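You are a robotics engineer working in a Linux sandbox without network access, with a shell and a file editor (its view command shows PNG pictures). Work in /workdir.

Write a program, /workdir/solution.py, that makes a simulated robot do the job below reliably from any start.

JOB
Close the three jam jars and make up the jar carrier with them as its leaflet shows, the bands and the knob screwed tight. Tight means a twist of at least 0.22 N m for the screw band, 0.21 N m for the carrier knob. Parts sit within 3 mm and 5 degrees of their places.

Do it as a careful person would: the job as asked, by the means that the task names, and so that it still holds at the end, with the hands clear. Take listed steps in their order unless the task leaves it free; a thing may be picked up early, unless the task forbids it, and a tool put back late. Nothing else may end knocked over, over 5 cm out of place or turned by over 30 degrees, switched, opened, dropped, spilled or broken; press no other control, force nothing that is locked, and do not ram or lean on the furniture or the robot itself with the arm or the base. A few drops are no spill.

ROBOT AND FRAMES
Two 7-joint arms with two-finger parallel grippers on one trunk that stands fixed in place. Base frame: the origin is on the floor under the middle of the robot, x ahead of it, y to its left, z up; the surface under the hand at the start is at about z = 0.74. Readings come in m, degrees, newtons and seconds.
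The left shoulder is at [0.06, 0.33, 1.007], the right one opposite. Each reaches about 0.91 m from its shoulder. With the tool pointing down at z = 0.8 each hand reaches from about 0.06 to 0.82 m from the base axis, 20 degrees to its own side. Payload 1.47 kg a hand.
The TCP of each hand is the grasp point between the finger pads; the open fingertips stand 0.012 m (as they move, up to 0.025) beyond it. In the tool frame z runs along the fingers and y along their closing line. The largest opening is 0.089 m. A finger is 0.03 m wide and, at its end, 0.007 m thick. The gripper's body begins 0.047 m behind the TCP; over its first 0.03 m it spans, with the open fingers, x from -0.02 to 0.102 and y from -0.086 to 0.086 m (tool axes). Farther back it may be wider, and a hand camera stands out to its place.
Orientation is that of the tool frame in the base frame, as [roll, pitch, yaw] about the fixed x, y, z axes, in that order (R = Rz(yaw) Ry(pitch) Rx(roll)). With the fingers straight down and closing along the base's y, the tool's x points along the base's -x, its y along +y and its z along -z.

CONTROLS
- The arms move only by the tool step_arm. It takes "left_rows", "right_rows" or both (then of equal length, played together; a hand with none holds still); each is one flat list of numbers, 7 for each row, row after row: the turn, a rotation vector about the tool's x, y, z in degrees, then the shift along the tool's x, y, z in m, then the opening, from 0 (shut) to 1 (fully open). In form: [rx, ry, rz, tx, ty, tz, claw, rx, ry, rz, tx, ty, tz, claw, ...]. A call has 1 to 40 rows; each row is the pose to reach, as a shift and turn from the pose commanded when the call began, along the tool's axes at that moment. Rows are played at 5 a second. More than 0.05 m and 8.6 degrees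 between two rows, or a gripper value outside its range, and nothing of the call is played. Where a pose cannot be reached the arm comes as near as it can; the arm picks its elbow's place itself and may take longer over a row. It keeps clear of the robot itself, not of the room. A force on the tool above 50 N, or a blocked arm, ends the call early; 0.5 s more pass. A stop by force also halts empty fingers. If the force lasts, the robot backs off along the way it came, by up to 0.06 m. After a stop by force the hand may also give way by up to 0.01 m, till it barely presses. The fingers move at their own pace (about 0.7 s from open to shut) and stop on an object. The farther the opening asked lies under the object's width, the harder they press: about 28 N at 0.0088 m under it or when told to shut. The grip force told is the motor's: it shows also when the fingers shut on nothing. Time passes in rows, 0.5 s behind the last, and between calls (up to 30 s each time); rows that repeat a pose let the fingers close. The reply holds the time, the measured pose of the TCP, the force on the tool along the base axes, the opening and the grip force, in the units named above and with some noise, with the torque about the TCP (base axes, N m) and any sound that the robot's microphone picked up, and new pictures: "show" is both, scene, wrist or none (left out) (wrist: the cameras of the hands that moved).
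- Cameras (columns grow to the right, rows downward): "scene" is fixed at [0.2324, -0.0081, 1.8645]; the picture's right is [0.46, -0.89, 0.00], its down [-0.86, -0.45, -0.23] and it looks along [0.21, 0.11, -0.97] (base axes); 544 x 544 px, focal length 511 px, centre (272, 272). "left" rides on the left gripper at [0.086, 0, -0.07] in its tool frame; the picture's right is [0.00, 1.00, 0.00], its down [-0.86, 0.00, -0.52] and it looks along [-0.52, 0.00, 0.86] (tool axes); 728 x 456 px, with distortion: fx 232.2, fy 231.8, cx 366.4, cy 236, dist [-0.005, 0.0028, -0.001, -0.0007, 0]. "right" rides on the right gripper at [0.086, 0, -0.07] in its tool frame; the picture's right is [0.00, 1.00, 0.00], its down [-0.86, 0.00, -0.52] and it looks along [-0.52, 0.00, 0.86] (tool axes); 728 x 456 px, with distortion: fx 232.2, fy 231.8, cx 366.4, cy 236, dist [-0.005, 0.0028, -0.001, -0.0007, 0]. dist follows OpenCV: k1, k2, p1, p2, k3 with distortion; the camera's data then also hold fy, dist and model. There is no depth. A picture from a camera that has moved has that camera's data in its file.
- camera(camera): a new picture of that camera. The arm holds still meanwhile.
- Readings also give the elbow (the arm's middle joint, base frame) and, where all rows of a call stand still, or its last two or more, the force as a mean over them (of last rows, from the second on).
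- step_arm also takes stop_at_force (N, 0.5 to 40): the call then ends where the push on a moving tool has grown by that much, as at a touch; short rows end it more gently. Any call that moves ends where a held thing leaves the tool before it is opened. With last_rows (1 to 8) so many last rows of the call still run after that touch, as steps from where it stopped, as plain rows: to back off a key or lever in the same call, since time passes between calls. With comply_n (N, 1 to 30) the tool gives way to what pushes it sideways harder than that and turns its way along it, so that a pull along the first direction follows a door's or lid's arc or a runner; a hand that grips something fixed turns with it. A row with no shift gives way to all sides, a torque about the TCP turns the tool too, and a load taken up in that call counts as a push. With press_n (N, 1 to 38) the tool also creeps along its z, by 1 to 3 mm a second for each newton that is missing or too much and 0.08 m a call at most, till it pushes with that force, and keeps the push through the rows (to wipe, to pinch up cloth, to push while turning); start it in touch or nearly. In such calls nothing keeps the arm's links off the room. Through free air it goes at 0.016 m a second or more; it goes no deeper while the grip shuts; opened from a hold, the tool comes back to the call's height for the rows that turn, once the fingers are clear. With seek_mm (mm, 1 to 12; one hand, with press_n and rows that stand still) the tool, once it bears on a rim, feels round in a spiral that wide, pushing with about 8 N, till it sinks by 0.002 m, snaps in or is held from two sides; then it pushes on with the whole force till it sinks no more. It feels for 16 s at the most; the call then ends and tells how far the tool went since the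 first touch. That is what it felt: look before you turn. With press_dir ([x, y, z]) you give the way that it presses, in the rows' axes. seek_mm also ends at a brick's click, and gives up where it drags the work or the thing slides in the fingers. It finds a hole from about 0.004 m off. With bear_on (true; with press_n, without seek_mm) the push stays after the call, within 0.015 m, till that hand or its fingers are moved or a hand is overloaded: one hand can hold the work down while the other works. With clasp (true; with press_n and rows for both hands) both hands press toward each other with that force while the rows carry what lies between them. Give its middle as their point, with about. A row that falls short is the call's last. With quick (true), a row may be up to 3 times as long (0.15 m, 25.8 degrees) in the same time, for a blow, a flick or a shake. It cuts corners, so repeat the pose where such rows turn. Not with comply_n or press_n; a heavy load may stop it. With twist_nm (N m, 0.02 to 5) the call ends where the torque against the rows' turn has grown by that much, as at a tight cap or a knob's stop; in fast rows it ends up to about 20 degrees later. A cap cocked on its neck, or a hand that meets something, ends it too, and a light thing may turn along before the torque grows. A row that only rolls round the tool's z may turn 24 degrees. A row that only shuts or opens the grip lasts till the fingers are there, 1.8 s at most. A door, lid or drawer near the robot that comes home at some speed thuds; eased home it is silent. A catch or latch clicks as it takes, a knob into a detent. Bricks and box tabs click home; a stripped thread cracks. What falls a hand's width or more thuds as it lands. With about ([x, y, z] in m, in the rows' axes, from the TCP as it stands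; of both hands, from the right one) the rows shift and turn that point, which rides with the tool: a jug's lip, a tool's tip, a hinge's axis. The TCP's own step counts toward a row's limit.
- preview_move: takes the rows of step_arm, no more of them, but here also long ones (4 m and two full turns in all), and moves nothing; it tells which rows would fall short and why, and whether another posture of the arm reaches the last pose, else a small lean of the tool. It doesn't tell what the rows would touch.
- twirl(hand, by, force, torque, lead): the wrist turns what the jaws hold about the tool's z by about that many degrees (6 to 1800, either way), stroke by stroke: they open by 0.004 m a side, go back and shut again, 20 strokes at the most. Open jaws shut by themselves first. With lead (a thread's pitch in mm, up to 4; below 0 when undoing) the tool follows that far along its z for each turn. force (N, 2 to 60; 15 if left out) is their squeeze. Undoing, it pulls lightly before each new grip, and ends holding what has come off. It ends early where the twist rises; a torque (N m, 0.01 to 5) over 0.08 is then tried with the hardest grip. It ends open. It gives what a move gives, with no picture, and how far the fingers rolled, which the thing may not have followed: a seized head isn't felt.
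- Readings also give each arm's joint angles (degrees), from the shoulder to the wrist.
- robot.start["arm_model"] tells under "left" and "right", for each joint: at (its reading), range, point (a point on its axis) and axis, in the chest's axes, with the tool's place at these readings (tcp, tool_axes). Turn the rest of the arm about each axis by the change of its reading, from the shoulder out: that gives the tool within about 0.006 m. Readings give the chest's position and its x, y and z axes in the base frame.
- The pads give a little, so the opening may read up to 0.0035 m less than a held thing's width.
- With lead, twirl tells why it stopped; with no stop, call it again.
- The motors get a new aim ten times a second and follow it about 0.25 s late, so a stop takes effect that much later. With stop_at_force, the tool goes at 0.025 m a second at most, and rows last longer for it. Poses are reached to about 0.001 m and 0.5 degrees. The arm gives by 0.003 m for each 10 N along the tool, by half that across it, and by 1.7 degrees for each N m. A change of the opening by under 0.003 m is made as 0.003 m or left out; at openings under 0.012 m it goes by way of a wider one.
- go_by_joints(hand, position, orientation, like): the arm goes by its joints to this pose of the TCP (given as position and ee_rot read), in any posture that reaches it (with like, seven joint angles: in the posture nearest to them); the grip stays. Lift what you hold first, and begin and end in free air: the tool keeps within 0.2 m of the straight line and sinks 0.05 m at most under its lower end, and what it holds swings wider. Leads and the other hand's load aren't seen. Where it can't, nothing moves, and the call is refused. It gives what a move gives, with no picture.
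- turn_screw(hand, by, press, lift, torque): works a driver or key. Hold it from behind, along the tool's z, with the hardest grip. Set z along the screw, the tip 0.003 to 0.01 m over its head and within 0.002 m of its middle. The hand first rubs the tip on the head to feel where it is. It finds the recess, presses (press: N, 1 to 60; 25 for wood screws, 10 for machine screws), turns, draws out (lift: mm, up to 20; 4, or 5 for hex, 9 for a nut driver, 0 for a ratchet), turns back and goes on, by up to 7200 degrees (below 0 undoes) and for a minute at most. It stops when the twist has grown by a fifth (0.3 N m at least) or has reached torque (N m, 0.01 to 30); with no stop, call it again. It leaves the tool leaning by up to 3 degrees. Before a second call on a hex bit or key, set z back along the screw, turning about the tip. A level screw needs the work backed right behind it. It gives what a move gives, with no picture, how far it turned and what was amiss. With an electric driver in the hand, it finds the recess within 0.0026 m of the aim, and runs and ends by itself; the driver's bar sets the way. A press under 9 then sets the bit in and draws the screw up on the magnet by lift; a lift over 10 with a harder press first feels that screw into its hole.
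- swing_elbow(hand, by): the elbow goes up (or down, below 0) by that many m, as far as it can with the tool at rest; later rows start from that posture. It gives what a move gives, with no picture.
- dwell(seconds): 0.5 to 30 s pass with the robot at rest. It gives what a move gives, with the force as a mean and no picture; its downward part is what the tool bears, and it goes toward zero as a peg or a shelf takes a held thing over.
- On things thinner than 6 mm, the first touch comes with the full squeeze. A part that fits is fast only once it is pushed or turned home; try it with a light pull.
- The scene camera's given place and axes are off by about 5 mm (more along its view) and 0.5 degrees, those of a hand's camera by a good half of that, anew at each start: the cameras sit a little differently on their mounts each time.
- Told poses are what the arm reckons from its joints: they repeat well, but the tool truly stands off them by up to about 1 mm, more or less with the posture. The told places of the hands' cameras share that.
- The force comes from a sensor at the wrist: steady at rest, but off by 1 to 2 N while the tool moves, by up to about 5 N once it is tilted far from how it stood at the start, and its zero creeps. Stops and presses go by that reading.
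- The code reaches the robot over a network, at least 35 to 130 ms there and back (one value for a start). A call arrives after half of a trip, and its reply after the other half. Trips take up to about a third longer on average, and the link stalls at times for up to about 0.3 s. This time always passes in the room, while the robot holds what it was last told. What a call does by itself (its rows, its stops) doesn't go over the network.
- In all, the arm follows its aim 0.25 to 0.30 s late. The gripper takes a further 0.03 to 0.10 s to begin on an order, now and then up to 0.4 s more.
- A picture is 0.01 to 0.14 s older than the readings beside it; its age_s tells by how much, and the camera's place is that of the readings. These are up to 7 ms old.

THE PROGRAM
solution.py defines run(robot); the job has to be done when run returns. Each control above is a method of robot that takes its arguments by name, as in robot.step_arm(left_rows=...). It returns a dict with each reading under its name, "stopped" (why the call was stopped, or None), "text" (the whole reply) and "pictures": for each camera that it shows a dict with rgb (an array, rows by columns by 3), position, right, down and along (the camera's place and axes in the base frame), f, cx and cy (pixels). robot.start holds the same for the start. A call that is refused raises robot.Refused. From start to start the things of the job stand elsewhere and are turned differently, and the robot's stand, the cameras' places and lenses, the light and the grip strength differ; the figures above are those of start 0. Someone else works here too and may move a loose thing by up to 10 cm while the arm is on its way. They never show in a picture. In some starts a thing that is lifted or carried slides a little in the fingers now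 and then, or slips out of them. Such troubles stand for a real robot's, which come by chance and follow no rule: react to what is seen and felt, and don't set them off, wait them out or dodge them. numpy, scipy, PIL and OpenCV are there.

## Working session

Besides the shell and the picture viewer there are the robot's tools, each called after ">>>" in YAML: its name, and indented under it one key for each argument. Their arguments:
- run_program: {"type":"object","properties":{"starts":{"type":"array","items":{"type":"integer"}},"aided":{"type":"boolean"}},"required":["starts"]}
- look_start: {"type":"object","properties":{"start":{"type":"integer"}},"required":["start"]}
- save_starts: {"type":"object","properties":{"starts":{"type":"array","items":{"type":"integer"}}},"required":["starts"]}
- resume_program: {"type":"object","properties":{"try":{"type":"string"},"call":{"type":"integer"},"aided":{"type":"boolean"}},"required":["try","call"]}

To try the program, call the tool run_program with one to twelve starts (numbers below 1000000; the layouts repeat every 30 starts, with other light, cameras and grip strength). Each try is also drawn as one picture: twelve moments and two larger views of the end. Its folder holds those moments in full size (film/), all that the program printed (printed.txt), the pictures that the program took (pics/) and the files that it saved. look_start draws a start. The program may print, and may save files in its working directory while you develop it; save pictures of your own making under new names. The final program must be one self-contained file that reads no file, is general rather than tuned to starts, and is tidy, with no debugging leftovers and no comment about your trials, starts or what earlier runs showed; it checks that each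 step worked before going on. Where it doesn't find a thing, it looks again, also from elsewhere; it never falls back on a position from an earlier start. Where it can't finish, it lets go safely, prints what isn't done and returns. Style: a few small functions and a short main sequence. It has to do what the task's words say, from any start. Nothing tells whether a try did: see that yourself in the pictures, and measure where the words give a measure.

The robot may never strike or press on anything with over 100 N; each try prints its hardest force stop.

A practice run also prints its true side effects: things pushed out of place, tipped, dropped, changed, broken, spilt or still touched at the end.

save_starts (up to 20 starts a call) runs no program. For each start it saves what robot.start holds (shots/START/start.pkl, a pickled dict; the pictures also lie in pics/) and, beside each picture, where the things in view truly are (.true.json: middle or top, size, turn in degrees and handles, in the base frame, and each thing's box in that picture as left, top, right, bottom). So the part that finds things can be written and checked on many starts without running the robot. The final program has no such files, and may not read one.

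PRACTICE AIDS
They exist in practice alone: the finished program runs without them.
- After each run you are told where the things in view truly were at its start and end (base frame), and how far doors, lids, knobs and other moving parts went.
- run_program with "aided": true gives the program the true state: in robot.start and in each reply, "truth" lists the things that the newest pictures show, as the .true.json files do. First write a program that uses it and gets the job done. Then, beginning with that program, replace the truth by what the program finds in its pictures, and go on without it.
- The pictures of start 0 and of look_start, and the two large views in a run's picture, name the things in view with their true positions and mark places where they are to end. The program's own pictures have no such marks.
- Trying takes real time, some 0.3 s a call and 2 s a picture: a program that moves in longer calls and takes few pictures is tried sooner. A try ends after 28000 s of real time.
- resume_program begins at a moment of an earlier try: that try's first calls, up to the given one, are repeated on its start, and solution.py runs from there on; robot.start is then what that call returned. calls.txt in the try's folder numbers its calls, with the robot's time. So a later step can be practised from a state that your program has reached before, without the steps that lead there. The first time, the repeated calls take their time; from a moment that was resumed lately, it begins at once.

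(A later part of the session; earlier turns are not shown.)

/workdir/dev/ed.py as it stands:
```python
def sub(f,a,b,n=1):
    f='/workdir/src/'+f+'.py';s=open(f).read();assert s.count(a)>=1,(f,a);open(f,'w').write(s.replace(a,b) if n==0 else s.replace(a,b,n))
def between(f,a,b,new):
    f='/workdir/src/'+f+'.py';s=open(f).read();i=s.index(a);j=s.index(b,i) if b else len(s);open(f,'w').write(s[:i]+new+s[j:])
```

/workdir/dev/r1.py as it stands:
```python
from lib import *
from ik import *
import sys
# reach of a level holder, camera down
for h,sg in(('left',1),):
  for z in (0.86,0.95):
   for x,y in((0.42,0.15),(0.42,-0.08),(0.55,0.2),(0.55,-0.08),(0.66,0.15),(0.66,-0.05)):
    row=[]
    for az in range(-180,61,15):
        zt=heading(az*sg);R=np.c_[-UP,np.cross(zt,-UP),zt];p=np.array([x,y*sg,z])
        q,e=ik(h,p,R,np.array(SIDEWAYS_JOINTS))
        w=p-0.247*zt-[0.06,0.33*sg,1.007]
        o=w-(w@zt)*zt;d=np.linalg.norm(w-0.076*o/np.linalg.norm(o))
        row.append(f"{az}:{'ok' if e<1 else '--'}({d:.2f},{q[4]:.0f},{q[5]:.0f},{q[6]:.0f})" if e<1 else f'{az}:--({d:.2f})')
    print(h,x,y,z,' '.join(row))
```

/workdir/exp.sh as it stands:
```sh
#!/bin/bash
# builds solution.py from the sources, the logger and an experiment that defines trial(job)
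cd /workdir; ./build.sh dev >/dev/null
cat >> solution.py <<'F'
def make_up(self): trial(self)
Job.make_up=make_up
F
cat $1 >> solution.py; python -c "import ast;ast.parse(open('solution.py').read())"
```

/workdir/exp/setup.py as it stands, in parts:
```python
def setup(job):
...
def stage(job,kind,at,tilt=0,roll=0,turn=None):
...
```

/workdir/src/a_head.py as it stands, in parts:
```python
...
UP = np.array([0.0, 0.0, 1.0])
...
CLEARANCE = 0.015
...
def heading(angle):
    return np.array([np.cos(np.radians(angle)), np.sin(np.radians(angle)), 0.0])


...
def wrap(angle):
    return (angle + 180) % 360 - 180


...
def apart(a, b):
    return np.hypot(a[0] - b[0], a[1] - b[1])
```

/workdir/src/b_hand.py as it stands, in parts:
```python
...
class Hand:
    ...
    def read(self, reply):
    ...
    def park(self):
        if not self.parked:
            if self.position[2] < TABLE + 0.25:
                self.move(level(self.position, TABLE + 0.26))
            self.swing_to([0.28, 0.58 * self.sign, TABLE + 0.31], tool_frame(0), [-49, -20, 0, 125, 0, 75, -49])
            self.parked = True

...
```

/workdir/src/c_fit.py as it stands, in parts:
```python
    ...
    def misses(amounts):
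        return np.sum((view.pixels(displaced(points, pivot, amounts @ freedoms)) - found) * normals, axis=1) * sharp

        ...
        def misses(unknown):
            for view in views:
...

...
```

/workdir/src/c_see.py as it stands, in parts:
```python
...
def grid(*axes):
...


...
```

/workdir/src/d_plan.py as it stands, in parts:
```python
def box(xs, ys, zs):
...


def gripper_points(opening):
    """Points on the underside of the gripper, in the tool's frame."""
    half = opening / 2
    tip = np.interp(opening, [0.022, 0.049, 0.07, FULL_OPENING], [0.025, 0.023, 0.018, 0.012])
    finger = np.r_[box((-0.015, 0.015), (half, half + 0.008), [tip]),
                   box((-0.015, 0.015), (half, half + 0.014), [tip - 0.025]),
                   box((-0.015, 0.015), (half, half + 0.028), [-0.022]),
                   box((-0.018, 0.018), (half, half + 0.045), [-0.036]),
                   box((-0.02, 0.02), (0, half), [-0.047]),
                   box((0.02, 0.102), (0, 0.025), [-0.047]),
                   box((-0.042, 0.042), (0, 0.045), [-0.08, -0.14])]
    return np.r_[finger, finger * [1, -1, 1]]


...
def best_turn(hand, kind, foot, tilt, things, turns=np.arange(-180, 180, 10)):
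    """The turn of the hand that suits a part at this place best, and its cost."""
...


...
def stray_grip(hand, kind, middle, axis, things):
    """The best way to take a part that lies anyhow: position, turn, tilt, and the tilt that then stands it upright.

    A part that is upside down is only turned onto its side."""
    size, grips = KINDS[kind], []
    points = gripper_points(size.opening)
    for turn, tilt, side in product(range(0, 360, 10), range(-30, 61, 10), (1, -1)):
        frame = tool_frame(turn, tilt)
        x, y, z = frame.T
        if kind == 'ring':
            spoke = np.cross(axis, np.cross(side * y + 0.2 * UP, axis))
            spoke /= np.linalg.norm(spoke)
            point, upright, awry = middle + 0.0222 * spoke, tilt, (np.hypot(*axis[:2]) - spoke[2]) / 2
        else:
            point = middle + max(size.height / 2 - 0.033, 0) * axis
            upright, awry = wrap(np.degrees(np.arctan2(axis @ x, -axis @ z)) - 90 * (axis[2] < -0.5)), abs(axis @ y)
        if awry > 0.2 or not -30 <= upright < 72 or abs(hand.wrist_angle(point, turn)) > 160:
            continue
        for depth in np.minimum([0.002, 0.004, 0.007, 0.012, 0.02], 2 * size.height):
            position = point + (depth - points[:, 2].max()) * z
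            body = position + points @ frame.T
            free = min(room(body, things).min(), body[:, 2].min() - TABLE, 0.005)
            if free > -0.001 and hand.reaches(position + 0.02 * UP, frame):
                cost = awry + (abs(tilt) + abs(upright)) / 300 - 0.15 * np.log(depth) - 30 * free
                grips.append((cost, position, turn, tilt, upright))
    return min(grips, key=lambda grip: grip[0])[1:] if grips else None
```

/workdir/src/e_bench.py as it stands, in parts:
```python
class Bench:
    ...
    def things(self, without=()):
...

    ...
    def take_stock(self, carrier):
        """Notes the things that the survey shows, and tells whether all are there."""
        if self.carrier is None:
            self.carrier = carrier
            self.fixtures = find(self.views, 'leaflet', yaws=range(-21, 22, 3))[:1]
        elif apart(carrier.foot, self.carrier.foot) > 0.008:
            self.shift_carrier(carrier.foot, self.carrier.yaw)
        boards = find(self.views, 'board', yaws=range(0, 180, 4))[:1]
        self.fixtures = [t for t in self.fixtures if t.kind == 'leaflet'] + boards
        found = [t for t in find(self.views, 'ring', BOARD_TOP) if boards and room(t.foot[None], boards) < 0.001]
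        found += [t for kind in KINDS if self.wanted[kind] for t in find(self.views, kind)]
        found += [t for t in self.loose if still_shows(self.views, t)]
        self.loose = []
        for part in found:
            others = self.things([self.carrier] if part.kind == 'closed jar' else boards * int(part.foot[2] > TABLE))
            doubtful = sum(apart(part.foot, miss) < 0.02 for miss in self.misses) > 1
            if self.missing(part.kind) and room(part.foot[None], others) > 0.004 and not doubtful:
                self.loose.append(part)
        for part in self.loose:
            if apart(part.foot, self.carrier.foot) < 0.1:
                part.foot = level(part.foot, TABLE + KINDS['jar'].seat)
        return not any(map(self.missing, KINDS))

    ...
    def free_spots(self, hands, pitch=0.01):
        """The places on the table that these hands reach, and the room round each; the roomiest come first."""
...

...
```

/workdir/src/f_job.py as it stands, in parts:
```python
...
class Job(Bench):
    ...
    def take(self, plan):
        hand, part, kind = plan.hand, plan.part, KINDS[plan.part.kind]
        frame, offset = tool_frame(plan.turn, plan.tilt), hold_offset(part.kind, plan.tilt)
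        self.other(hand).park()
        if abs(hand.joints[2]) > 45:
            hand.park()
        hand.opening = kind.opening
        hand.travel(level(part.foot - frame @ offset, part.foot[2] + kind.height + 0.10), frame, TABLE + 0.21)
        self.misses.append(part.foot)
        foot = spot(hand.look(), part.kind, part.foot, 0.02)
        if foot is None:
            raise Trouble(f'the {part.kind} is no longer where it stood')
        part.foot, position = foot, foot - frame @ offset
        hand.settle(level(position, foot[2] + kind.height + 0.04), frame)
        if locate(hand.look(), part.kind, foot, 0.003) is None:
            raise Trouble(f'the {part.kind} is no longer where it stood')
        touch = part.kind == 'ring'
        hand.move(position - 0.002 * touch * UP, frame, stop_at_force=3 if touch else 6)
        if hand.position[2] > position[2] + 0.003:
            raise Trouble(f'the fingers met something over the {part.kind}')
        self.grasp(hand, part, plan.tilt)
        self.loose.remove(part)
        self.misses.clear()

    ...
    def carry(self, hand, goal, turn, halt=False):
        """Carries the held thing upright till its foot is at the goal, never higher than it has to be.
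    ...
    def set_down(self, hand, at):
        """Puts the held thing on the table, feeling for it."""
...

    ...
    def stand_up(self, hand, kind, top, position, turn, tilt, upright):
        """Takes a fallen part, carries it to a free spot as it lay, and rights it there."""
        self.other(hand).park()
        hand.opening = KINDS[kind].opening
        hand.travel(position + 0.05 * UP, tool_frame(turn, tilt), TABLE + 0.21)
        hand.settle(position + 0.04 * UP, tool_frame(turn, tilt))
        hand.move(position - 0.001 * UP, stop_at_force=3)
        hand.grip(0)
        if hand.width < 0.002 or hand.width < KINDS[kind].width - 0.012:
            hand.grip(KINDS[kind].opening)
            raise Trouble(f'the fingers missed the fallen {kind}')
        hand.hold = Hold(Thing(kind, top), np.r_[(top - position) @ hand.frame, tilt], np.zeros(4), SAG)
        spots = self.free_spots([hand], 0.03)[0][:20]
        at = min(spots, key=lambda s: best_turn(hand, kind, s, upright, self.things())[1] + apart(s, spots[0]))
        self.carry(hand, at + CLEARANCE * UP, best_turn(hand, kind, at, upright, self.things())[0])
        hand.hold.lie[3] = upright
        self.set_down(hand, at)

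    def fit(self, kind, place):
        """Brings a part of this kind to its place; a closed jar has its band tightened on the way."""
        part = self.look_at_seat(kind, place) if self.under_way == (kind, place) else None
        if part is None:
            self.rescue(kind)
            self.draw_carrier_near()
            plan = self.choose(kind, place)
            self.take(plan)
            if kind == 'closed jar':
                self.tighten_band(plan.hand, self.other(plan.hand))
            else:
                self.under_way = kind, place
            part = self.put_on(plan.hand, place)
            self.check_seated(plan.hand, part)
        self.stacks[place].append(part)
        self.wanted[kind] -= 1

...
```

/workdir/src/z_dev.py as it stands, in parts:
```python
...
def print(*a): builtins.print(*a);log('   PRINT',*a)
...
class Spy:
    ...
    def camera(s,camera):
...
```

```bash
cd /workdir && grep -h "stops so far" runs/036_start95/log.txt | cut -c1-420; PYTHONPATH=dev python - <<'E'
from ed import *
sub('d_plan',"""                   box((-0.042, 0.042), (0, 0.045), [-0.08, -0.14])]""","""                   box((-0.042, 0.042), (0, 0.045), [-0.08, -0.14]),
                   grid([-0.115, -0.06], [0.015, 0.045], [-0.21, -0.245, -0.28])]""")
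sub('d_plan','Points on the underside of the gripper,','Points on the underside of the gripper and the wrist,')
sub('d_plan',"range(-30, 61, 10), (1, -1)","(-35, *range(-30, 51, 10)), (1, -1)")
sub('d_plan',"not -30 <= upright < 72","not -30 <= upright < 64")
sub('e_bench',"sum(apart(part.foot, miss) < 0.02 for miss in self.misses) > 1","sum(t.kind == part.kind and apart(t.foot, part.foot) < 0.04 for t in self.misses) > 1")
sub('f_job',"self.misses.append(part.foot)","self.misses.append(part)")
between('f_job',"        spots = self.free_spots([hand], 0.03)[0][:20]","    def fit(self","""        spots = [s for s in self.free_spots([hand], 0.03)[0] if apart(s, hand.shoulder) > 0.53][:20]
        at = min(spots, key=lambda s: best_turn(hand, kind, s, upright, self.things())[1] + apart(s, spots[0]))
        self.carry(hand, at + CLEARANCE * UP, best_turn(hand, kind, at, upright, self.things())[0])
        hand.read(self.robot.swing_elbow(hand=hand.side, by=0.3))
        hand.hold.lie[3] = upright
        self.set_down(hand, at)
        hand.park()

""")
E
cat exp/setup.py > exp/r1.py; cat >> exp/r1.py <<'E'
def trial(job):
    setup(job)
    for kind,z,tilt in (('jar',0.015,55),('sleeve',0.015,50)):
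        print('DROP',kind)
        at=job.free_spots(job.hands)[0][0]
        stage(job,kind,at+z*UP,tilt)
    c=job.carrier;a=min((c.yaw+120*k for k in range(3)),key=lambda a:abs(wrap(a)))
    for kind,r,da,z in (('jar',0.08,0,0.04),('jar',0.105,0,0.04),('lid',0.105,30,0.1)):
        print('DROP',kind)
        if not stage(job,kind,c.foot+r*heading(a+da)+z*UP): break
    job.robot.camera(camera='scene')
E
./exp.sh exp/r1.py
```

```text
677.2 l carry<set_down<stand_up [0.6734, 0.1276, 0.8324] [178.5, -68.1, -19.2] F [-0.5, 1.0, 0.5] T -0.11 w 0.0216 q -30 27 stops so far: 1, the hardest at 56 N | stopped in row 14 (left hand): the force on the tool passed its limit at 56 N (the readings are from after the stop); the commanded pose is now the measured one STOP=e commanded pose is now the measured one
678.2 l move<set_down<stand_up [0.6735, 0.128, 0.832] [178.4, -68.1, -19.0] F [0.5, 3.0, 4.0] T -0.4 w 0.0216 q -30 27 stops so far: 1, the hardest at 56 N | stopped in row 1 (left hand): the force on the tool changed by as much as was asked; the commanded pose now lies on the row's line, as far along as the tool got STOP=row's line, as far along as the tool got
679.6 l grip<let_go<leave [0.6734, 0.128, 0.8315] [178.3, -67.9, -18.9] F [-0.7, 0.7, 0.1] T -0.06 w 0.0316 q -30 27 stops so far: 1, the hardest at 56 N
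681.0 l move<leave<set_down [0.6737, 0.1287, 0.8746] [178.3, -68.2, -18.9] F [-0.6, 0.9, -0.1] T -0.1 w 0.0316 q -31 26 stops so far: 1, the hardest at 56 N
682.7 l move<travel<survey [0.6735, 0.1289, 0.9897] [179.1, -68.1, -19.6] F [-0.4, 1.1, 0.2] T -0.11 w 0.0888 q -33 24 stops so far: 1, the hardest at 56 N
686.4 l move<travel<survey [0.3795, 0.4503, 1.0794] [179.7, -20.0, -0.2] F [-0.8, 0.1, 0.1] T 0.0 w 0.0888 q -40 17 stops so far: 1, the hardest at 56 N
688.9 l move<travel<survey [0.64, 0.36, 1.0796] [-179.9, -19.8, 0.1] F [-0.4, -0.2, 0.3] T 0.01 w 0.0888 q -92 18 stops so far: 1, the hardest at 56 N
691.8 l move<travel<survey [0.5001, 0.0604, 1.0795] [-179.9, -20.0, -0.1] F [-0.6, 0.1, 0.0] T 0.0 w 0.0888 q -56 49 stops so far: 1, the hardest at 56 N
695.6 l swing_to<park<survey [0.2793, 0.5799, 1.0498] [179.9, -0.2, -0.1] F [-0.7, 0.2, -0.1] T 0.01 w 0.0888 q -1 -48 stops so far: 1, the hardest at 56 N
697.6 r move<travel<survey [0.3803, -0.4502, 1.0803] [180.0, -19.7, -0.1] F [-0.6, -0.3, -0.5] T 0.0 w 0.0888 q 9 -36 stops so far: 1, the hardest at 56 N
700.1 r move<travel<survey [0.6398, -0.36, 1.0799] [180.0, -20.2, -0.1] F [0.0, -0.3, -0.2] T 0.0 w 0.0888 q 33 -2 stops so far: 1, the hardest at 56 N
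703.1 r move<travel<survey [0.4994, -0.0604, 1.0795] [180.0, -20.1, -0.1] F [-0.2, 0.1, -0.6] T -0.02 w 0.0888 q 55 33 stops so far: 1, the hardest at 56 N
705.7 r swing_to<park<survey [0.2798, -0.5803, 1.05] [-180.0, 0.0, 0.0] F [-0.3, 0.4, -0.3] T 0.01 w 0.0888 q -1 -48 stops so far: 1, the hardest at 56 N
717.6 l move<travel<take [0.6714, 0.11, 0.9504] [179.8, -0.1, -19.9] F [-1.0, -0.3, 0.1] T 0.01 w 0.036 q 35 11 stops so far: 1, the hardest at 56 N
720.7 l move<travel<take [0.6721, 0.1098, 0.9002] [179.8, -0.1, -19.9] F [-0.7, -0.3, 0.2] T 0.01 w 0.036 q 34 12 stops so far: 1, the hardest at 56 N
722.2 l move<settle<take [0.6714, 0.1114, 0.8399] [-179.9, 0.3, -19.9] F [-0.8, -0.4, 0.1] T 0.0 w 0.036 q 32 13 stops so far: 1, the hardest at 56 N
723.4 l move<settle<take [0.6725, 0.112, 0.84] [-179.9, 0.2, -19.9] F [-0.8, -0.3, 0.0] T 0.01 w 0.036 q 32 13 stops so far: 1, the hardest at 56 N
724.6 l move<settle<take [0.6725, 0.112, 0.8401] [-179.9, 0.2, -19.9] F [-0.8, -0.3, -0.1] T 0.01 w 0.036 q 32 13 stops so far: 1, the hardest at 56 N
727.4 l move<take<again [0.6723, 0.1109, 0.8003] [179.8, -0.1, -20.0] F [-0.7, -0.4, 0.0] T 0.0 w 0.036 q 31 14 stops so far: 1, the hardest at 56 N
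728.8 l grip<grasp<take [0.6723, 0.1109, 0.8003] [179.8, -0.1, -20.0] F [-0.5, -0.3, 0.0] T 0.01 w 0.0216 q 31 14 stops so far: 1, the hardest at 56 N
736.9 l carry<set_down<again [0.6399, 0.0002, 0.8144] [-179.8, 0.0, -30.1] F [-0.5, -0.5, 0.1] T 0.01 w 0.0216 q 34 14 stops so far: 1, the hardest at 56 N
738.4 l move<set_down<again [0.6403, 0.0005, 0.7998] [-179.8, 0.0, -30.1] F [-0.5, -0.4, 0.4] T 0.01 w 0.0216 q 33 14 stops so far: 1, the hardest at 56 N | stopped in row 1 (left hand): the force on the tool changed by as much as was asked; the commanded pose now lies on the row's line, as far along as the tool got STOP=row's line, as far along as the tool got
739.9 l grip<let_go<leave [0.6395, -0.0001, 0.7998] [-179.8, 0.0, -30.1] F [-0.5, -0.3, -0.1] T 0.0 w 0.0316 q 33 14 stops so far: 1, the hardest at 56 N
741.3 l move<leave<set_down [0.6389, -0.0007, 0.8753] [-179.8, -0.1, -30.1] F [-0.8, -0.4, 0.2] T 0.01 w 0.0316 q 34 13 stops so far: 1, the hardest at 56 N
743.1 l move<travel<take [0.6388, -0.0002, 0.9505] [-179.8, -0.1, -30.1] F [-0.3, -0.3, 0.1] T 0.01 w 0.0696 q 34 10 stops so far: 1, the hardest at 56 N
746.1 l move<travel<take [0.4434, 0.3459, 0.9493] [-180.0, -0.2, -0.1] F [-0.5, -0.3, -0.2] T 0.0 w 0.0696 q 25 -9 stops so far: 1, the hardest at 56 N
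750.4 l move<travel<take [0.4436, 0.3455, 0.8662] [-180.0, -0.2, -0.1] F [-0.6, -0.4, -0.2] T 0.01 w 0.0696 q 26 -7 stops so far: 1, the hardest at 56 N
752.0 l move<settle<take [0.4479, 0.347, 0.8072] [179.9, 0.1, 0.0] F [-0.3, -0.4, 0.1] T 0.01 w 0.0696 q 27 -2 stops so far: 1, the hardest at 56 N
754.4 l move<take<stage [0.4483, 0.347, 0.7744] [179.9, 0.0, 0.0] F [-0.5, -0.3, 0.2] T 0.0 w 0.0696 q 25 3 stops so far: 1, the hardest at 56 N
756.0 l grip<grasp<take [0.4483, 0.347, 0.7746] [179.9, 0.0, 0.0] F [-0.5, -0.3, 0.0] T 0.0 w 0.0568 q 25 3 stops so far: 1, the hardest at 56 N
764.6 l carry<stage<trial [0.4024, 0.0672, 0.8144] [179.8, 0.2, -38.1] F [-0.5, -0.3, -0.1] T 0.01 w 0.0568 q 44 8 stops so far: 1, the hardest at 56 N
766.6 l carry<stage<trial [0.3992, 0.0201, 0.8244] [-180.0, -0.2, -40.0] F [-0.6, -0.3, -0.2] T 0.0 w 0.0568 q 44 14 stops so far: 1, the hardest at 56 N
770.4 l move<stage<trial [0.3995, 0.0205, 0.8241] [-179.7, -70.0, -40.5] F [-0.8, 0.9, -0.2] T -0.03 w 0.0568 q -24 20 stops so far: 1, the hardest at 56 N
771.9 l grip<let_go<stage [0.3996, 0.0202, 0.8245] [-179.7, -70.0, -40.5] F [-0.6, 1.1, -0.3] T -0.07 w 0.0672 q -24 20 stops so far: 1, the hardest at 56 N
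773.3 l grip<stage<trial [0.3997, 0.0202, 0.8245] [-179.7, -70.0, -40.5] F [-0.4, 0.9, -0.3] T -0.06 w 0.0732 q -24 20 stops so far: 1, the hardest at 56 N
774.7 l move<stage<trial [0.3999, 0.0205, 0.8747] [-179.7, -70.0, -40.5] F [-0.4, 1.3, -0.2] T -0.1 w 0.0732 q -28 16 stops so far: 1, the hardest at 56 N
776.5 l move<travel<survey [0.3998, 0.0206, 0.99] [-179.7, -70.0, -40.4] F [-0.4, 0.9, -0.3] T -0.05 w 0.0888 q -30 -7 stops so far: 1, the hardest at 56 N
780.1 l move<travel<survey [0.3793, 0.4501, 1.0799] [-180.0, -19.9, 0.1] F [-0.8, 0.0, 0.1] T 0.0 w 0.0888 q -5 -24 stops so far: 1, the hardest at 56 N
782.6 l move<travel<survey [0.6395, 0.3602, 1.0799] [-180.0, -19.9, 0.1] F [-0.5, 0.0, 0.1] T 0.01 w 0.0888 q 9 -3 stops so far: 1, the hardest at 56 N
785.6 l move<travel<survey [0.5003, 0.0604, 1.0802] [179.9, -19.9, 0.1] F [-0.6, 0.0, 0.4] T 0.01 w 0.0888 q 29 38 stops so far: 1, the hardest at 56 N
789.0 l swing_to<park<survey [0.2806, 0.5796, 1.0501] [-180.0, 0.0, -0.1] F [-0.7, 0.1, -0.2] T 0.02 w 0.0888 q -1 -48 stops so far: 1, the hardest at 56 N
791.0 r move<travel<survey [0.3792, -0.45, 1.0803] [-179.9, -19.8, -0.2] F [-0.6, -0.2, -0.3] T 0.0 w 0.0888 q 9 -35 stops so far: 1, the hardest at 56 N
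793.6 r move<travel<survey [0.64, -0.3602, 1.0796] [180.0, -20.0, 0.2] F [-0.6, -0.3, -0.4] T 0.0 w 0.0888 q 32 -2 stops so far: 1, the hardest at 56 N
796.5 r move<travel<survey [0.5004, -0.06, 1.0792] [179.9, -20.1, 0.1] F [-0.7, -0.4, -0.2] T 0.01 w 0.0888 q 54 33 stops so far: 1, the hardest at 56 N
799.0 r swing_to<park<survey [0.2794, -0.5803, 1.0503] [179.9, 0.0, -0.1] F [-0.8, -0.1, -0.1] T 0.02 w 0.0888 q -2 -48 stops so far: 1, the hardest at 56 N
809.0 l move<travel<survey [0.5003, 0.2994, 1.0799] [-179.9, -20.1, -0.1] F [-0.5, 0.1, 0.0] T 0.01 w 0.0888 q 32 -10 stops so far: 1, the hardest at 56 N
811.3 l move<travel<survey [0.3405, 0.1501, 1.08] [-179.9, -20.1, 0.0] F [-0.6, -0.1, 0.1] T 0.02 w 0.0888 q 37 6 stops so far: 1, the hardest at 56 N
814.4 l move<travel<survey [0.6807, 0.1, 1.0799] [179.9, -20.1, 0.1] F [-0.7, 0.2, 0.0] T -0.01 w 0.0888 q 118 6 stops so far: 1, the hardest at 56 N
817.7 l swing_to<park<survey [0.2797, 0.58, 1.0498] [-180.0, 0.0, 0.2] F [-0.8, -0.4, 0.0] T 0.01 w 0.0888 q -1 -48 stops so far: 1, the hardest at 56 N
820.5 r move<travel<survey [0.5003, -0.2998, 1.0799] [179.9, -20.1, 0.3] F [-0.6, -0.4, -0.5] T 0.0 w 0.0888 q 31 -10 stops so far: 1, the hardest at 56 N
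822.8 r move<travel<survey [0.3401, -0.1502, 1.0803] [-180.0, -20.0, 0.1] F [-0.5, -0.2, -0.4] T 0.0 w 0.0888 q 36 6 stops so far: 1, the hardest at 56 N
825.8 r move<travel<survey [0.6808, -0.1004, 1.0801] [-180.0, -20.0, 0.1] F [-0.6, -0.2, -0.3] T -0.01 w 0.0888 q 118 6 stops so far: 1, the hardest at 56 N
829.0 r swing_to<park<survey [0.2798, -0.5796, 1.0495] [-179.9, -0.2, -0.2] F [-0.7, 0.2, -0.3] T 0.02 w 0.0888 q -1 -48 stops so far: 1, the hardest at 56 N
851.3 l move<travel<look_round [0.3902, 0.0291, 0.9397] [-179.9, 0.1, -177.3] F [-0.6, 0.0, -0.4] T 0.0 w 0.0888 q 28 -136 stops so far: 1, the hardest at 56 N
856.0 l move<travel<look_round [0.3899, 0.03, 0.8498] [-179.9, 0.1, -177.3] F [-0.8, -0.1, -0.6] T 0.0 w 0.0888 q 28 -132 stops so far: 1, the hardest at 56 N
857.7 l move<travel<look_round [0.3906, 0.0303, 0.94] [-179.9, 0.1, -177.3] F [-0.6, -0.2, -0.6] T 0.0 w 0.0888 q 28 -136 stops so far: 1, the hardest at 56 N
861.1 l move<travel<look_round [0.3907, 0.0304, 0.9398] [180.0, 0.0, -87.2] F [-0.8, -0.1, -0.1] T 0.0 w 0.0888 q 30 -46 stops so far: 1, the hardest at 56 N
865.7 l move<travel<look_round [0.3897, 0.03, 0.8505] [180.0, 0.0, -87.3] F [-1.1, -0.2, 0.0] T 0.0 w 0.0888 q 30 -42 stops so far: 1, the hardest at 56 N
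867.5 l move<travel<look_round [0.3896, 0.0299, 0.9402] [-179.9, 0.0, -87.3] F [-0.7, -0.3, -0.5] T 0.01 w 0.0888 q 29 -46 stops so far: 1, the hardest at 56 N
870.9 l move<travel<look_round [0.3903, 0.0302, 0.9401] [179.9, 0.1, 2.7] F [-0.4, 0.0, -0.3] T 0.01 w 0.0888 q 31 43 stops so far: 1, the hardest at 56 N
875.5 l move<travel<look_round [0.3903, 0.03, 0.8498] [179.9, 0.1, 2.6] F [-0.7, -0.2, -0.2] T 0.01 w 0.0888 q 31 48 stops so far: 1, the hardest at 56 N
877.2 l move<travel<look_round [0.3902, 0.0301, 0.9405] [179.9, 0.1, 2.6] F [-0.9, -0.2, -0.3] T 0.0 w 0.0888 q 31 43 stops so far: 1, the hardest at 56 N
880.7 l move<travel<look_round [0.3899, 0.0297, 0.94] [-179.8, -0.1, 92.9] F [-0.6, -0.2, 0.0] T 0.0 w 0.0888 q 33 134 stops so far: 1, the hardest at 56 N
885.3 l move<travel<look_round [0.3897, 0.0298, 0.8502] [-179.8, -0.1, 92.8] F [-0.7, -0.1, -0.4] T 0.01 w 0.0888 q 33 139 stops so far: 1, the hardest at 56 N
887.6 l move<travel<stand_up [0.3899, 0.0297, 0.9497] [-179.8, -0.2, 92.8] F [-0.8, -0.4, -0.2] T 0.01 w 0.0699 q 32 133 stops so far: 1, the hardest at 56 N
896.0 l move<travel<stand_up [0.3835, 0.0325, 0.9503] [179.9, 20.2, 180.0] F [-0.6, -0.3, -0.1] T 0.02 w 0.0699 q 17 -122 stops so far: 1, the hardest at 56 N
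902.4 l move<travel<stand_up [0.3839, 0.0325, 0.8148] [-180.0, 20.2, 180.0] F [-0.6, -0.4, 0.2] T 0.02 w 0.0699 q 18 -97 stops so far: 1, the hardest at 56 N
903.6 l move<settle<stand_up [0.3833, 0.0328, 0.8055] [-180.0, 20.2, 180.0] F [-0.1, -0.2, 0.0] T 0.01 w 0.0699 q 17 -94 stops so far: 1, the hardest at 56 N
906.3 l move<stand_up<rescue [0.3835, 0.0327, 0.7643] [179.9, 20.2, 180.0] F [-0.5, 0.0, 0.1] T 0.01 w 0.0699 q 13 -81 stops so far: 1, the hardest at 56 N
907.7 l grip<stand_up<rescue [0.3836, 0.0324, 0.7657] [-179.9, 20.1, 179.9] F [-1.0, -0.1, 2.8] T 0.02 w 0.056 q 14 -81 stops so far: 1, the hardest at 56 N
916.7 l carry<stand_up<rescue [0.4069, 0.2593, 0.8484] [179.8, 20.0, -73.4] F [-0.6, -0.7, -0.7] T -0.04 w 0.056 q 8 -41 stops so far: 1, the hardest at 56 N
923.5 l carry<stand_up<rescue [0.4842, 0.4511, 0.8485] [179.9, 20.1, 19.7] F [-0.5, -0.5, -0.7] T -0.01 w 0.056 q -10 0 stops so far: 1, the hardest at 56 N
928.5 l carry<set_down<stand_up [0.4143, 0.4257, 0.8279] [-179.5, -65.7, 19.4] F [0.0, 0.1, 0.3] T -0.01 w 0.056 q -36 38 left hand out of reach, approached as far as the arm can: row 15 (row 15: the arm would meet the robot's body; short by 0.004 m and 0.0 degrees) | stops so far: 1, the hardest at 56 N
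931.6 l carry<set_down<stand_up [0.4557, 0.4411, 0.8276] [179.3, -65.8, 20.5] F [-0.5, 0.1, 0.3] T -0.03 w 0.056 q -41 36 stops so far: 1, the hardest at 56 N
934.7 l move<set_down<stand_up [0.4563, 0.4415, 0.7749] [179.3, -65.9, 20.4] F [-0.2, 0.0, 1.5] T 0.01 w 0.056 q -33 41 stops so far: 1, the hardest at 56 N | stopped in row 2 (left hand): the force on the tool changed by as much as was asked; the commanded pose now lies on the row's line, as far along as the tool got STOP=row's line, as far along as the tool got
936.1 l grip<let_go<leave [0.4563, 0.4415, 0.7749] [179.3, -65.9, 20.4] F [-0.4, -0.2, 0.8] T 0.01 w 0.0672 q -33 41 stops so far: 1, the hardest at 56 N
937.5 l move<leave<set_down [0.4566, 0.4414, 0.8421] [179.3, -65.9, 20.5] F [-0.4, 0.2, 0.7] T -0.04 w 0.0672 q -43 34 stops so far: 1, the hardest at 56 N
939.4 l move<travel<survey [0.4573, 0.4406, 0.9901] [179.6, -65.6, 20.2] F [-0.6, -0.3, 0.5] T 0.0 w 0.0888 q -45 -38 stops so far: 1, the hardest at 56 N
943.0 l move<travel<survey [0.3794, 0.4499, 1.0797] [179.9, -19.8, 0.2] F [-0.7, -0.5, 0.2] T 0.03 w 0.0888 q -52 -155 stops so far: 1, the hardest at 56 N
945.4 l move<travel<survey [0.6327, 0.3617, 1.0797] [179.9, -20.0, 0.1] F [-0.6, -0.8, -0.2] T 0.03 w 0.0888 q -105 -169 left hand out of reach, approached as far as the arm can: row 7 (row 7: joint 6 at its end (1 is at the shoulder); short by 0.008 m and 0.0 degrees) | stops so far: 1, the hardest at 56 N
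948.1 l move<travel<survey [0.5074, 0.08, 1.0776] [-179.9, -20.3, 0.0] F [-0.7, -0.1, 0.4] T 0.02 w 0.0888 q -91 -112 left hand out of reach, approached as far as the arm can: row 9 (row 9: joint 1, 6 at its end (1 is at the shoulder); short by 0.021 m and 0.0 degrees) | stops so far: 1, the hardest at 56 N
954.1 l swing_to<park<survey [0.2794, 0.5807, 1.0499] [-179.9, -0.3, 0.1] F [-0.8, -0.4, -0.1] T 0.0 w 0.0888 q -1 -48 stops so far: 1, the hardest at 56 N
956.2 r move<travel<survey [0.381, -0.4503, 1.0805] [-179.7, -20.0, -0.5] F [-0.7, -0.4, -0.4] T 0.01 w 0.0888 q 9 -35 stops so far: 1, the hardest at 56 N
959.5 r move<travel<survey [0.6407, -0.3609, 1.0811] [-180.0, -20.1, -0.3] F [-0.7, -0.1, -0.2] T -0.01 w 0.0888 q 32 -1 stops so far: 1, the hardest at 56 N
962.4 r move<travel<survey [0.5002, -0.0598, 1.0803] [179.9, -20.2, 0.0] F [-0.7, -0.2, -0.3] T 0.0 w 0.0888 q 55 33 stops so far: 1, the hardest at 56 N
964.9 r swing_to<park<survey [0.2795, -0.5795, 1.0502] [179.7, -0.2, 0.0] F [-0.6, 0.0, -0.1] T 0.01 w 0.0888 q -2 -48 stops so far: 1, the hardest at 56 N
976.0 l move<travel<survey [0.5001, 0.3002, 1.0797] [-180.0, -19.7, 0.0] F [-0.8, -0.4, 0.2] T 0.02 w 0.0888 q 32 -10 stops so far: 1, the hardest at 56 N
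978.3 l move<travel<survey [0.3395, 0.1502, 1.0798] [-179.9, -20.0, -0.1] F [-0.6, -0.5, 0.2] T 0.03 w 0.0888 q 37 6 stops so far: 1, the hardest at 56 N
981.3 l move<travel<survey [0.6803, 0.1002, 1.0805] [-179.9, -20.1, -0.1] F [-0.3, -0.2, 0.2] T 0.02 w 0.0888 q 118 6 stops so far: 1, the hardest at 56 N
< truncated lines 90-224 >
... [179.8, 0.0, 0.1] F [-0.5, -1.0, -0.4] T 0.0 w 0.0888 q -1 -48 stops so far: 1, the hardest at 56 N
1458.7 r move<travel<survey [0.3797, -0.4501, 1.0797] [-179.9, -19.8, -0.2] F [-0.3, -1.5, -0.4] T 0.07 w 0.0888 q 9 -36 stops so far: 1, the hardest at 56 N
1461.2 r move<travel<survey [0.6405, -0.3595, 1.0788] [-179.9, -19.8, -0.2] F [-0.4, -1.5, -0.6] T 0.07 w 0.0888 q 32 -1 stops so far: 1, the hardest at 56 N
1464.2 r move<travel<survey [0.4995, -0.0602, 1.0799] [-179.9, -19.8, -0.2] F [-0.2, -1.5, -0.5] T 0.07 w 0.0888 q 55 33 stops so far: 1, the hardest at 56 N
1466.7 r swing_to<park<survey [0.2792, -0.5798, 1.0502] [180.0, -0.1, 0.0] F [-0.1, -1.4, -0.2] T 0.02 w 0.0888 q -1 -48 stops so far: 1, the hardest at 56 N
1477.0 l move<travel<take [0.4681, 0.3219, 0.9499] [179.8, 0.0, 0.2] F [-0.5, -1.2, -0.3] T 0.0 w 0.046 q 32 -5 stops so far: 1, the hardest at 56 N
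1481.2 l move<travel<take [0.4675, 0.3222, 0.87] [179.8, 0.0, 0.2] F [-0.2, -0.8, -0.2] T 0.0 w 0.046 q 34 -2 stops so far: 1, the hardest at 56 N
1483.2 l move<travel<survey [0.4673, 0.3219, 0.9902] [-179.8, -0.2, -0.2] F [-0.1, -1.7, -0.3] T 0.01 w 0.0888 q 32 -6 stops so far: 1, the hardest at 56 N
1485.2 l move<travel<survey [0.38, 0.45, 1.0799] [-179.8, -19.9, -0.2] F [-0.2, -1.3, 0.2] T 0.07 w 0.0888 q 6 -34 stops so far: 1, the hardest at 56 N
1487.8 l move<travel<survey [0.6411, 0.3603, 1.0801] [-179.9, -19.9, -0.2] F [-0.4, -0.9, 0.0] T 0.05 w 0.0888 q 29 -2 stops so far: 1, the hardest at 56 N
1490.7 l move<travel<survey [0.5001, 0.0599, 1.0805] [-179.9, -19.9, -0.2] F [-0.4, -0.7, 0.0] T 0.04 w 0.0888 q 51 34 stops so far: 1, the hardest at 56 N
1493.3 l swing_to<park<survey [0.28, 0.58, 1.0501] [180.0, 0.0, -0.1] F [-0.3, -0.9, 0.2] T 0.01 w 0.0888 q -1 -48 stops so far: 1, the hardest at 56 N
1495.4 r move<travel<survey [0.3797, -0.4492, 1.08] [-179.8, -20.0, -0.1] F [-0.5, -1.3, -0.5] T 0.06 w 0.0888 q 8 -36 stops so far: 1, the hardest at 56 N
1497.9 r move<travel<survey [0.6398, -0.3603, 1.0806] [-179.8, -20.0, -0.2] F [-0.4, -1.7, -0.5] T 0.08 w 0.0888 q 32 -2 stops so far: 1, the hardest at 56 N
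1500.8 r move<travel<survey [0.4991, -0.0602, 1.0792] [180.0, -20.0, 0.0] F [-0.3, -1.6, -0.5] T 0.07 w 0.0888 q 54 33 stops so far: 1, the hardest at 56 N
1503.5 r swing_to<park<survey [0.2796, -0.5799, 1.05] [179.9, 0.1, 0.0] F [-0.1, -1.4, -0.5] T 0.02 w 0.0888 q -2 -48 stops so far: 1, the hardest at 56 N
1513.8 l move<travel<take [0.468, 0.3215, 0.9498] [180.0, 0.0, -0.1] F [-0.4, -1.5, 0.4] T 0.01 w 0.046 q 32 -5 stops so far: 1, the hardest at 56 N
1518.1 l move<travel<take [0.4677, 0.3223, 0.8699] [180.0, 0.0, -0.1] F [-0.4, -1.0, 0.0] T 0.01 w 0.046 q 33 -2 stops so far: 1, the hardest at 56 N
1519.6 l move<settle<take [0.4813, 0.3307, 0.8095] [180.0, 0.0, -0.1] F [-0.2, -1.2, -0.1] T 0.01 w 0.046 q 32 5 stops so far: 1, the hardest at 56 N
1522.0 l move<take<again [0.4807, 0.3303, 0.7787] [180.0, 0.0, -0.1] F [-0.3, -1.1, 0.1] T 0.01 w 0.046 q 33 10 stops so far: 1, the hardest at 56 N
1523.5 l grip<grasp<take [0.4807, 0.3304, 0.7787] [180.0, 0.0, -0.1] F [-0.4, -1.0, 0.0] T 0.01 w 0.0308 q 33 10 stops so far: 1, the hardest at 56 N
1525.0 l grip<grasp<take [0.4807, 0.3304, 0.7787] [180.0, 0.0, -0.1] F [-0.4, -0.9, 0.1] T 0.02 w 0.046 q 33 10 stops so far: 1, the hardest at 56 N
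1527.2 l move<travel<survey [0.4806, 0.3305, 0.9903] [180.0, 0.0, 0.0] F [-0.6, -1.4, -0.8] T 0.01 w 0.0888 q 32 -6 stops so far: 1, the hardest at 56 N
1529.2 l move<travel<survey [0.3797, 0.4501, 1.08] [180.0, -20.1, 0.0] F [0.2, -1.1, -0.2] T 0.06 w 0.0888 q 7 -35 stops so far: 1, the hardest at 56 N
1531.8 l move<travel<survey [0.6406, 0.3608, 1.0795] [180.0, -20.1, -0.1] F [-0.7, -1.1, 0.1] T 0.06 w 0.0888 q 32 -2 stops so far: 1, the hardest at 56 N
1534.7 l move<travel<survey [0.5005, 0.0595, 1.0801] [179.9, -20.1, 0.0] F [-0.3, -0.9, 0.2] T 0.04 w 0.0888 q 53 34 stops so far: 1, the hardest at 56 N
1537.4 l swing_to<park<survey [0.2794, 0.5804, 1.0497] [179.8, -0.2, 0.2] F [-0.5, -1.4, -0.3] T 0.01 w 0.0888 q -2 -48 stops so far: 1, the hardest at 56 N
1539.5 r move<travel<survey [0.3794, -0.4496, 1.0801] [-180.0, -20.0, -0.2] F [-0.3, -1.7, -0.2] T 0.09 w 0.0888 q 9 -36 stops so far: 1, the hardest at 56 N
1542.0 r move<travel<survey [0.6401, -0.3594, 1.0802] [-180.0, -20.0, -0.2] F [-0.5, -1.4, -0.5] T 0.06 w 0.0888 q 32 -1 stops so far: 1, the hardest at 56 N
1544.9 r move<travel<survey [0.4988, -0.0601, 1.0804] [-179.9, -20.0, 0.1] F [-0.2, -1.7, -0.2] T 0.08 w 0.0888 q 55 32 stops so far: 1, the hardest at 56 N
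1547.5 r swing_to<park<survey [0.2799, -0.58, 1.0499] [-180.0, -0.1, -0.1] F [-0.5, -1.4, -0.4] T 0.02 w 0.0888 q -1 -48 stops so far: 1, the hardest at 56 N
1558.1 l move<travel<survey [0.5002, 0.2999, 1.0801] [180.0, -19.9, 0.2] F [-0.5, -1.3, 0.3] T 0.08 w 0.0888 q 32 -10 stops so far: 1, the hardest at 56 N
1560.5 l move<travel<survey [0.3396, 0.1507, 1.0796] [-180.0, -20.1, -0.2] F [-0.2, -1.3, 0.0] T 0.07 w 0.0888 q 36 6 stops so far: 1, the hardest at 56 N
1563.5 l move<travel<survey [0.6803, 0.1004, 1.0808] [-179.9, -20.1, -0.2] F [0.1, -1.0, 0.2] T 0.05 w 0.0888 q 118 6 stops so far: 1, the hardest at 56 N
1566.9 l swing_to<park<survey [0.28, 0.5801, 1.0498] [179.8, 0.1, 0.2] F [-0.2, -1.6, 0.0] T 0.01 w 0.0888 q -1 -48 stops so far: 1, the hardest at 56 N
1569.7 r move<travel<survey [0.4993, -0.2996, 1.08] [-179.9, -20.1, -0.2] F [-0.5, -1.5, -0.6] T 0.07 w 0.0888 q 32 -10 stops so far: 1, the hardest at 56 N
1572.0 r move<travel<survey [0.3391, -0.1498, 1.0796] [-179.9, -20.1, -0.2] F [-0.4, -1.6, -0.3] T 0.08 w 0.0888 q 36 6 stops so far: 1, the hardest at 56 N
1575.2 r move<travel<survey [0.6801, -0.0995, 1.0804] [-179.8, -19.9, -0.1] F [-0.8, -1.1, -0.5] T 0.05 w 0.0888 q 118 6 stops so far: 1, the hardest at 56 N
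1578.6 r swing_to<park<survey [0.2798, -0.5796, 1.0499] [-179.9, -0.1, -0.1] F [-0.5, -1.3, -0.3] T 0.01 w 0.0888 q -1 -48 stops so far: 1, the hardest at 56 N
1599.9 l move<travel<look_round [0.4601, 0.3405, 0.9399] [179.8, -0.1, -133.6] F [-0.2, -1.2, -0.4] T 0.01 w 0.0888 q 6 -136 stops so far: 1, the hardest at 56 N
1604.6 l move<travel<look_round [0.4601, 0.34, 0.8502] [179.8, -0.1, -133.6] F [-0.5, -1.3, -0.4] T 0.01 w 0.0888 q 6 -135 stops so far: 1, the hardest at 56 N
1606.3 l move<travel<look_round [0.4598, 0.34, 0.9401] [179.9, 0.1, -133.5] F [-0.1, -1.2, -0.3] T 0.0 w 0.0888 q 6 -136 stops so far: 1, the hardest at 56 N
1609.7 l move<travel<look_round [0.4599, 0.34, 0.9401] [179.9, 0.0, -43.7] F [-0.1, -1.1, -0.3] T 0.0 w 0.0888 q 12 -48 stops so far: 1, the hardest at 56 N
1614.3 l move<travel<look_round [0.4602, 0.3396, 0.8501] [179.8, 0.0, -43.7] F [-0.2, -1.2, -0.5] T 0.01 w 0.0888 q 13 -46 stops so far: 1, the hardest at 56 N
1616.1 l move<travel<look_round [0.46, 0.3399, 0.94] [179.9, 0.0, -43.7] F [-0.3, -1.0, -0.2] T 0.01 w 0.0888 q 16 -48 stops so far: 1, the hardest at 56 N
1619.5 l move<travel<look_round [0.4599, 0.3398, 0.9397] [179.9, -0.2, 46.6] F [-0.1, -1.2, -0.6] T 0.01 w 0.0888 q 23 41 stops so far: 1, the hardest at 56 N
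1624.1 l move<travel<look_round [0.4601, 0.3398, 0.8496] [179.9, -0.2, 46.5] F [-0.3, -0.9, -0.6] T 0.0 w 0.0888 q 24 44 stops so far: 1, the hardest at 56 N
1625.9 l move<travel<look_round [0.46, 0.3396, 0.9403] [179.9, -0.2, 46.5] F [-0.1, -1.4, -0.4] T 0.0 w 0.0888 q 22 41 stops so far: 1, the hardest at 56 N
1629.3 l move<travel<look_round [0.4605, 0.3399, 0.9401] [179.9, 0.1, 136.3] F [-0.3, -1.4, -0.5] T 0.01 w 0.0888 q 34 128 stops so far: 1, the hardest at 56 N
1634.0 l move<travel<look_round [0.4603, 0.3397, 0.8501] [-180.0, 0.1, 136.3] F [-0.2, -1.6, 0.4] T 0.0 w 0.0888 q 36 133 stops so far: 1, the hardest at 56 N
1636.1 l move<travel<stand_up [0.46, 0.3401, 0.9502] [180.0, 0.0, 136.4] F [0.0, -1.4, -0.5] T 0.0 w 0.0464 q 32 128 stops so far: 1, the hardest at 56 N
1641.1 l move<travel<stand_up [0.4739, 0.3305, 0.95] [-179.8, 19.9, 0.2] F [-0.2, -1.2, -0.3] T -0.05 w 0.0464 q 29 3 stops so far: 1, the hardest at 56 N
1647.2 l move<travel<stand_up [0.4731, 0.3302, 0.8234] [-179.8, 19.9, 0.3] F [0.1, -1.1, -0.6] T -0.04 w 0.0464 q 31 8 stops so far: 1, the hardest at 56 N
1648.4 l move<settle<stand_up [0.4738, 0.3305, 0.8133] [179.9, 20.3, 0.2] F [-0.1, -1.3, -0.5] T -0.06 w 0.0464 q 30 8 stops so far: 1, the hardest at 56 N
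1651.1 l move<stand_up<rescue [0.4739, 0.3311, 0.7721] [179.9, 20.3, 0.2] F [-0.4, -1.2, -0.4] T -0.06 w 0.0464 q 28 10 stops so far: 1, the hardest at 56 N
1652.7 l grip<stand_up<rescue [0.474, 0.3311, 0.7722] [179.9, 20.3, 0.2] F [-0.2, -1.4, -0.3] T -0.07 w 0.0308 q 28 10 stops so far: 1, the hardest at 56 N
1661.6 l carry<stand_up<rescue [0.4704, 0.2994, 0.8404] [-180.0, 20.1, -0.3] F [0.1, -1.5, -0.8] T -0.07 w 0.0308 q 31 10 stops so far: 1, the hardest at 56 N
1666.5 l carry<set_down<stand_up [0.4598, 0.2996, 0.8152] [178.9, -72.0, 0.8] F [-0.2, -0.7, -0.3] T 0.12 w 0.0308 q 63 170 left hand out of reach, approached as far as the arm can: row 13 (row 13: the arm would meet the robot's body; short by 0.008 m and 0.0 degrees) | stops so far: 1, the hardest at 56 N
1669.7 l carry<set_down<stand_up [0.4641, 0.2995, 0.8148] [-179.9, -71.9, -0.1] F [-0.2, -0.7, -0.2] T 0.1 w 0.0308 q 50 173 stops so far: 1, the hardest at 56 N
1672.7 l move<set_down<stand_up [0.4649, 0.2999, 0.7668] [-180.0, -71.2, 0.0] F [1.4, -0.1, 2.4] T 0.03 w 0.0308 q 19 173 stops so far: 1, the hardest at 56 N | stopped in row 2 (left hand): the force on the tool changed by as much as was asked; the commanded pose now lies on the row's line, as far along as the tool got STOP=row's line, as far along as the tool got
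1674.6 l grip<let_go<leave [0.4629, 0.2987, 0.7657] [179.9, -71.4, 0.0] F [-0.3, -0.6, 0.3] T 0.1 w 0.0416 q 20 173 stops so far: 1, the hardest at 56 N
1676.2 l move<leave<set_down [0.4617, 0.2982, 0.8253] [-179.1, -71.8, -0.9] F [-0.2, -0.8, 0.2] T 0.12 w 0.0416 q 62 176 left hand out of reach, approached as far as the arm can: row 2 (row 2: joint 7 at its end (1 is at the shoulder); short by 0.02 m and 0.0 degrees) | stops so far: 1, the hardest at 56 N
1677.5 l move<travel<survey [0.4617, 0.2982, 0.8253] [-179.2, -71.8, -0.9] F [-0.1, -0.8, 0.0] T 0.11 w 0.0888 q 62 176 left hand out of reach, approached as far as the arm can: row 1 (row 1: joint 7 at its end (1 is at the shoulder); short by 0.033 m and 0.0 degrees) | stops so far: 1, the hardest at 56 N
1678.4 l move<travel<survey [0.4617, 0.2982, 0.8253] [-179.2, -71.8, -0.9] F [-0.2, -0.8, 0.0] T 0.12 w 0.0888 q 62 176 left hand out of reach, approached as far as the arm can: row 1 (row 1: joint 7 at its end (1 is at the shoulder); short by 0.038 m and 6.0 degrees) | stops so far: 1, the hardest at 56 N
1679.3 l move<travel<survey [0.4617, 0.2982, 0.8253] [-179.2, -71.8, -0.9] F [-0.2, -0.7, 0.1] T 0.1 w 0.0888 q 62 176 left hand out of reach, approached as far as the arm can: row 1 (row 1: joint 7 at its end (1 is at the shoulder); short by 0.033 m and 0.0 degrees) | stops so far: 1, the hardest at 56 N
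1680.1 l move<travel<survey [0.4617, 0.2982, 0.8253] [-179.2, -71.8, -0.9] F [-0.3, -0.9, 0.1] T 0.13 w 0.0888 q 62 176 left hand out of reach, approached as far as the arm can: row 1 (row 1: joint 7 at its end (1 is at the shoulder); short by 0.04 m and 6.0 degrees) | stops so far: 1, the hardest at 56 N
1681.0 l move<travel<survey [0.4617, 0.2982, 0.8253] [-179.2, -71.8, -0.9] F [-0.2, -1.0, 0.0] T 0.14 w 0.0888 q 62 176 left hand out of reach, approached as far as the arm can: row 1 (row 1: joint 7 at its end (1 is at the shoulder); short by 0.033 m and 0.0 degrees) | stops so far: 1, the hardest at 56 N
1681.9 l move<travel<survey [0.4617, 0.2982, 0.8253] [-179.2, -71.8, -0.9] F [-0.2, -0.8, 0.0] T 0.12 w 0.0888 q 62 176 left hand out of reach, approached as far as the arm can: row 1 (row 1: joint 7 at its end (1 is at the shoulder); short by 0.039 m and 6.0 degrees) | stops so far: 1, the hardest at 56 N
1682.8 l move<park<survey [0.4617, 0.2982, 0.8253] [-179.2, -71.8, -0.9] F [-0.4, -0.7, -0.1] T 0.09 w 0.0888 q 62 176 left hand out of reach, approached as far as the arm can: row 1 (row 1: joint 7 at its end (1 is at the shoulder); short by 0.035 m and 0.0 degrees) | stops so far: 1, the hardest at 56 N
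1688.0 l swing_to<park<survey [0.2803, 0.5804, 1.0502] [180.0, 0.2, 0.0] F [-0.4, -1.5, -0.9] T 0.01 w 0.0888 q -1 -48 stops so far: 1, the hardest at 56 N
1690.1 r move<travel<survey [0.3801, -0.4501, 1.0808] [-180.0, -20.1, -0.3] F [-0.6, -0.9, -0.5] T 0.04 w 0.0888 q 9 -36 stops so far: 1, the hardest at 56 N
1692.6 r move<travel<survey [0.6399, -0.3602, 1.0799] [180.0, -20.0, -0.2] F [-0.5, -1.1, -0.4] T 0.05 w 0.0888 q 32 -1 stops so far: 1, the hardest at 56 N
1695.5 r move<travel<survey [0.4995, -0.0599, 1.0809] [180.0, -20.0, -0.2] F [-0.1, -1.2, -0.5] T 0.05 w 0.0888 q 55 33 stops so far: 1, the hardest at 56 N
1698.8 r swing_to<park<survey [0.2801, -0.5798, 1.0504] [179.9, 0.1, 0.2] F [-0.7, -0.9, -0.4] T 0.01 w 0.0888 q -2 -48 stops so far: 1, the hardest at 56 N
1708.8 l move<travel<take [0.4804, 0.298, 0.9502] [179.9, 0.1, 0.2] F [-0.2, -1.2, -0.3] T 0.01 w 0.0464 q 34 -1 stops so far: 1, the hardest at 56 N
1713.1 l move<travel<take [0.4796, 0.2984, 0.8698] [179.8, 0.1, 0.2] F [-0.2, -1.3, -0.4] T 0.01 w 0.0464 q 35 3 stops so far: 1, the hardest at 56 N
1714.6 l move<settle<take [0.4823, 0.2989, 0.8101] [179.9, -0.1, -0.3] F [-0.1, -1.6, -0.3] T 0.01 w 0.0464 q 34 10 stops so far: 1, the hardest at 56 N
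1717.0 l move<take<again [0.4819, 0.2993, 0.7773] [179.9, -0.1, -0.3] F [-0.2, -1.4, 0.0] T 0.01 w 0.0464 q 34 15 stops so far: 1, the hardest at 56 N
1718.4 l grip<grasp<take [0.482, 0.2993, 0.7774] [179.9, -0.1, -0.3] F [-0.1, -1.5, -0.3] T 0.01 w 0.0308 q 34 15 stops so far: 1, the hardest at 56 N
1726.5 l carry<set_down<again [0.4297, 0.3197, 0.7925] [-179.7, 0.1, 0.2] F [-0.2, -1.5, -0.4] T 0.01 w 0.0308 q 37 4 stops so far: 1, the hardest at 56 N
1728.1 l move<set_down<again [0.4302, 0.3204, 0.7774] [-179.7, 0.0, 0.2] F [-2.0, -1.8, 4.8] T 0.0 w 0.0308 q 36 7 stops so far: 1, the hardest at 56 N | stopped in row 1 (left hand): the force on the tool changed by as much as was asked; the commanded pose now lies on the row's line, as far along as the tool got STOP=row's line, as far along as the tool got
1729.5 l grip<let_go<leave [0.4295, 0.3199, 0.7776] [-179.7, 0.0, 0.2] F [-0.3, -1.5, -0.1] T 0.01 w 0.0416 q 36 7 stops so far: 1, the hardest at 56 N
1730.9 l move<leave<set_down [0.4287, 0.3195, 0.845] [-179.7, 0.0, 0.2] F [-0.2, -1.4, -0.7] T 0.0 w 0.0416 q 36 -4 stops so far: 1, the hardest at 56 N
1732.8 l move<park<<module> [0.4287, 0.32, 0.9997] [-179.7, 0.0, 0.2] F [-0.6, -1.2, -0.5] T 0.01 w 0.0416 q 30 -9 stops so far: 1, the hardest at 56 N
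1735.2 l swing_to<park<<module> [0.2804, 0.5794, 1.0501] [-179.9, 0.0, 0.0] F [-0.4, -1.3, -0.4] T 0.0 w 0.0416 q -1 -48 stops so far: 1, the hardest at 56 N
```

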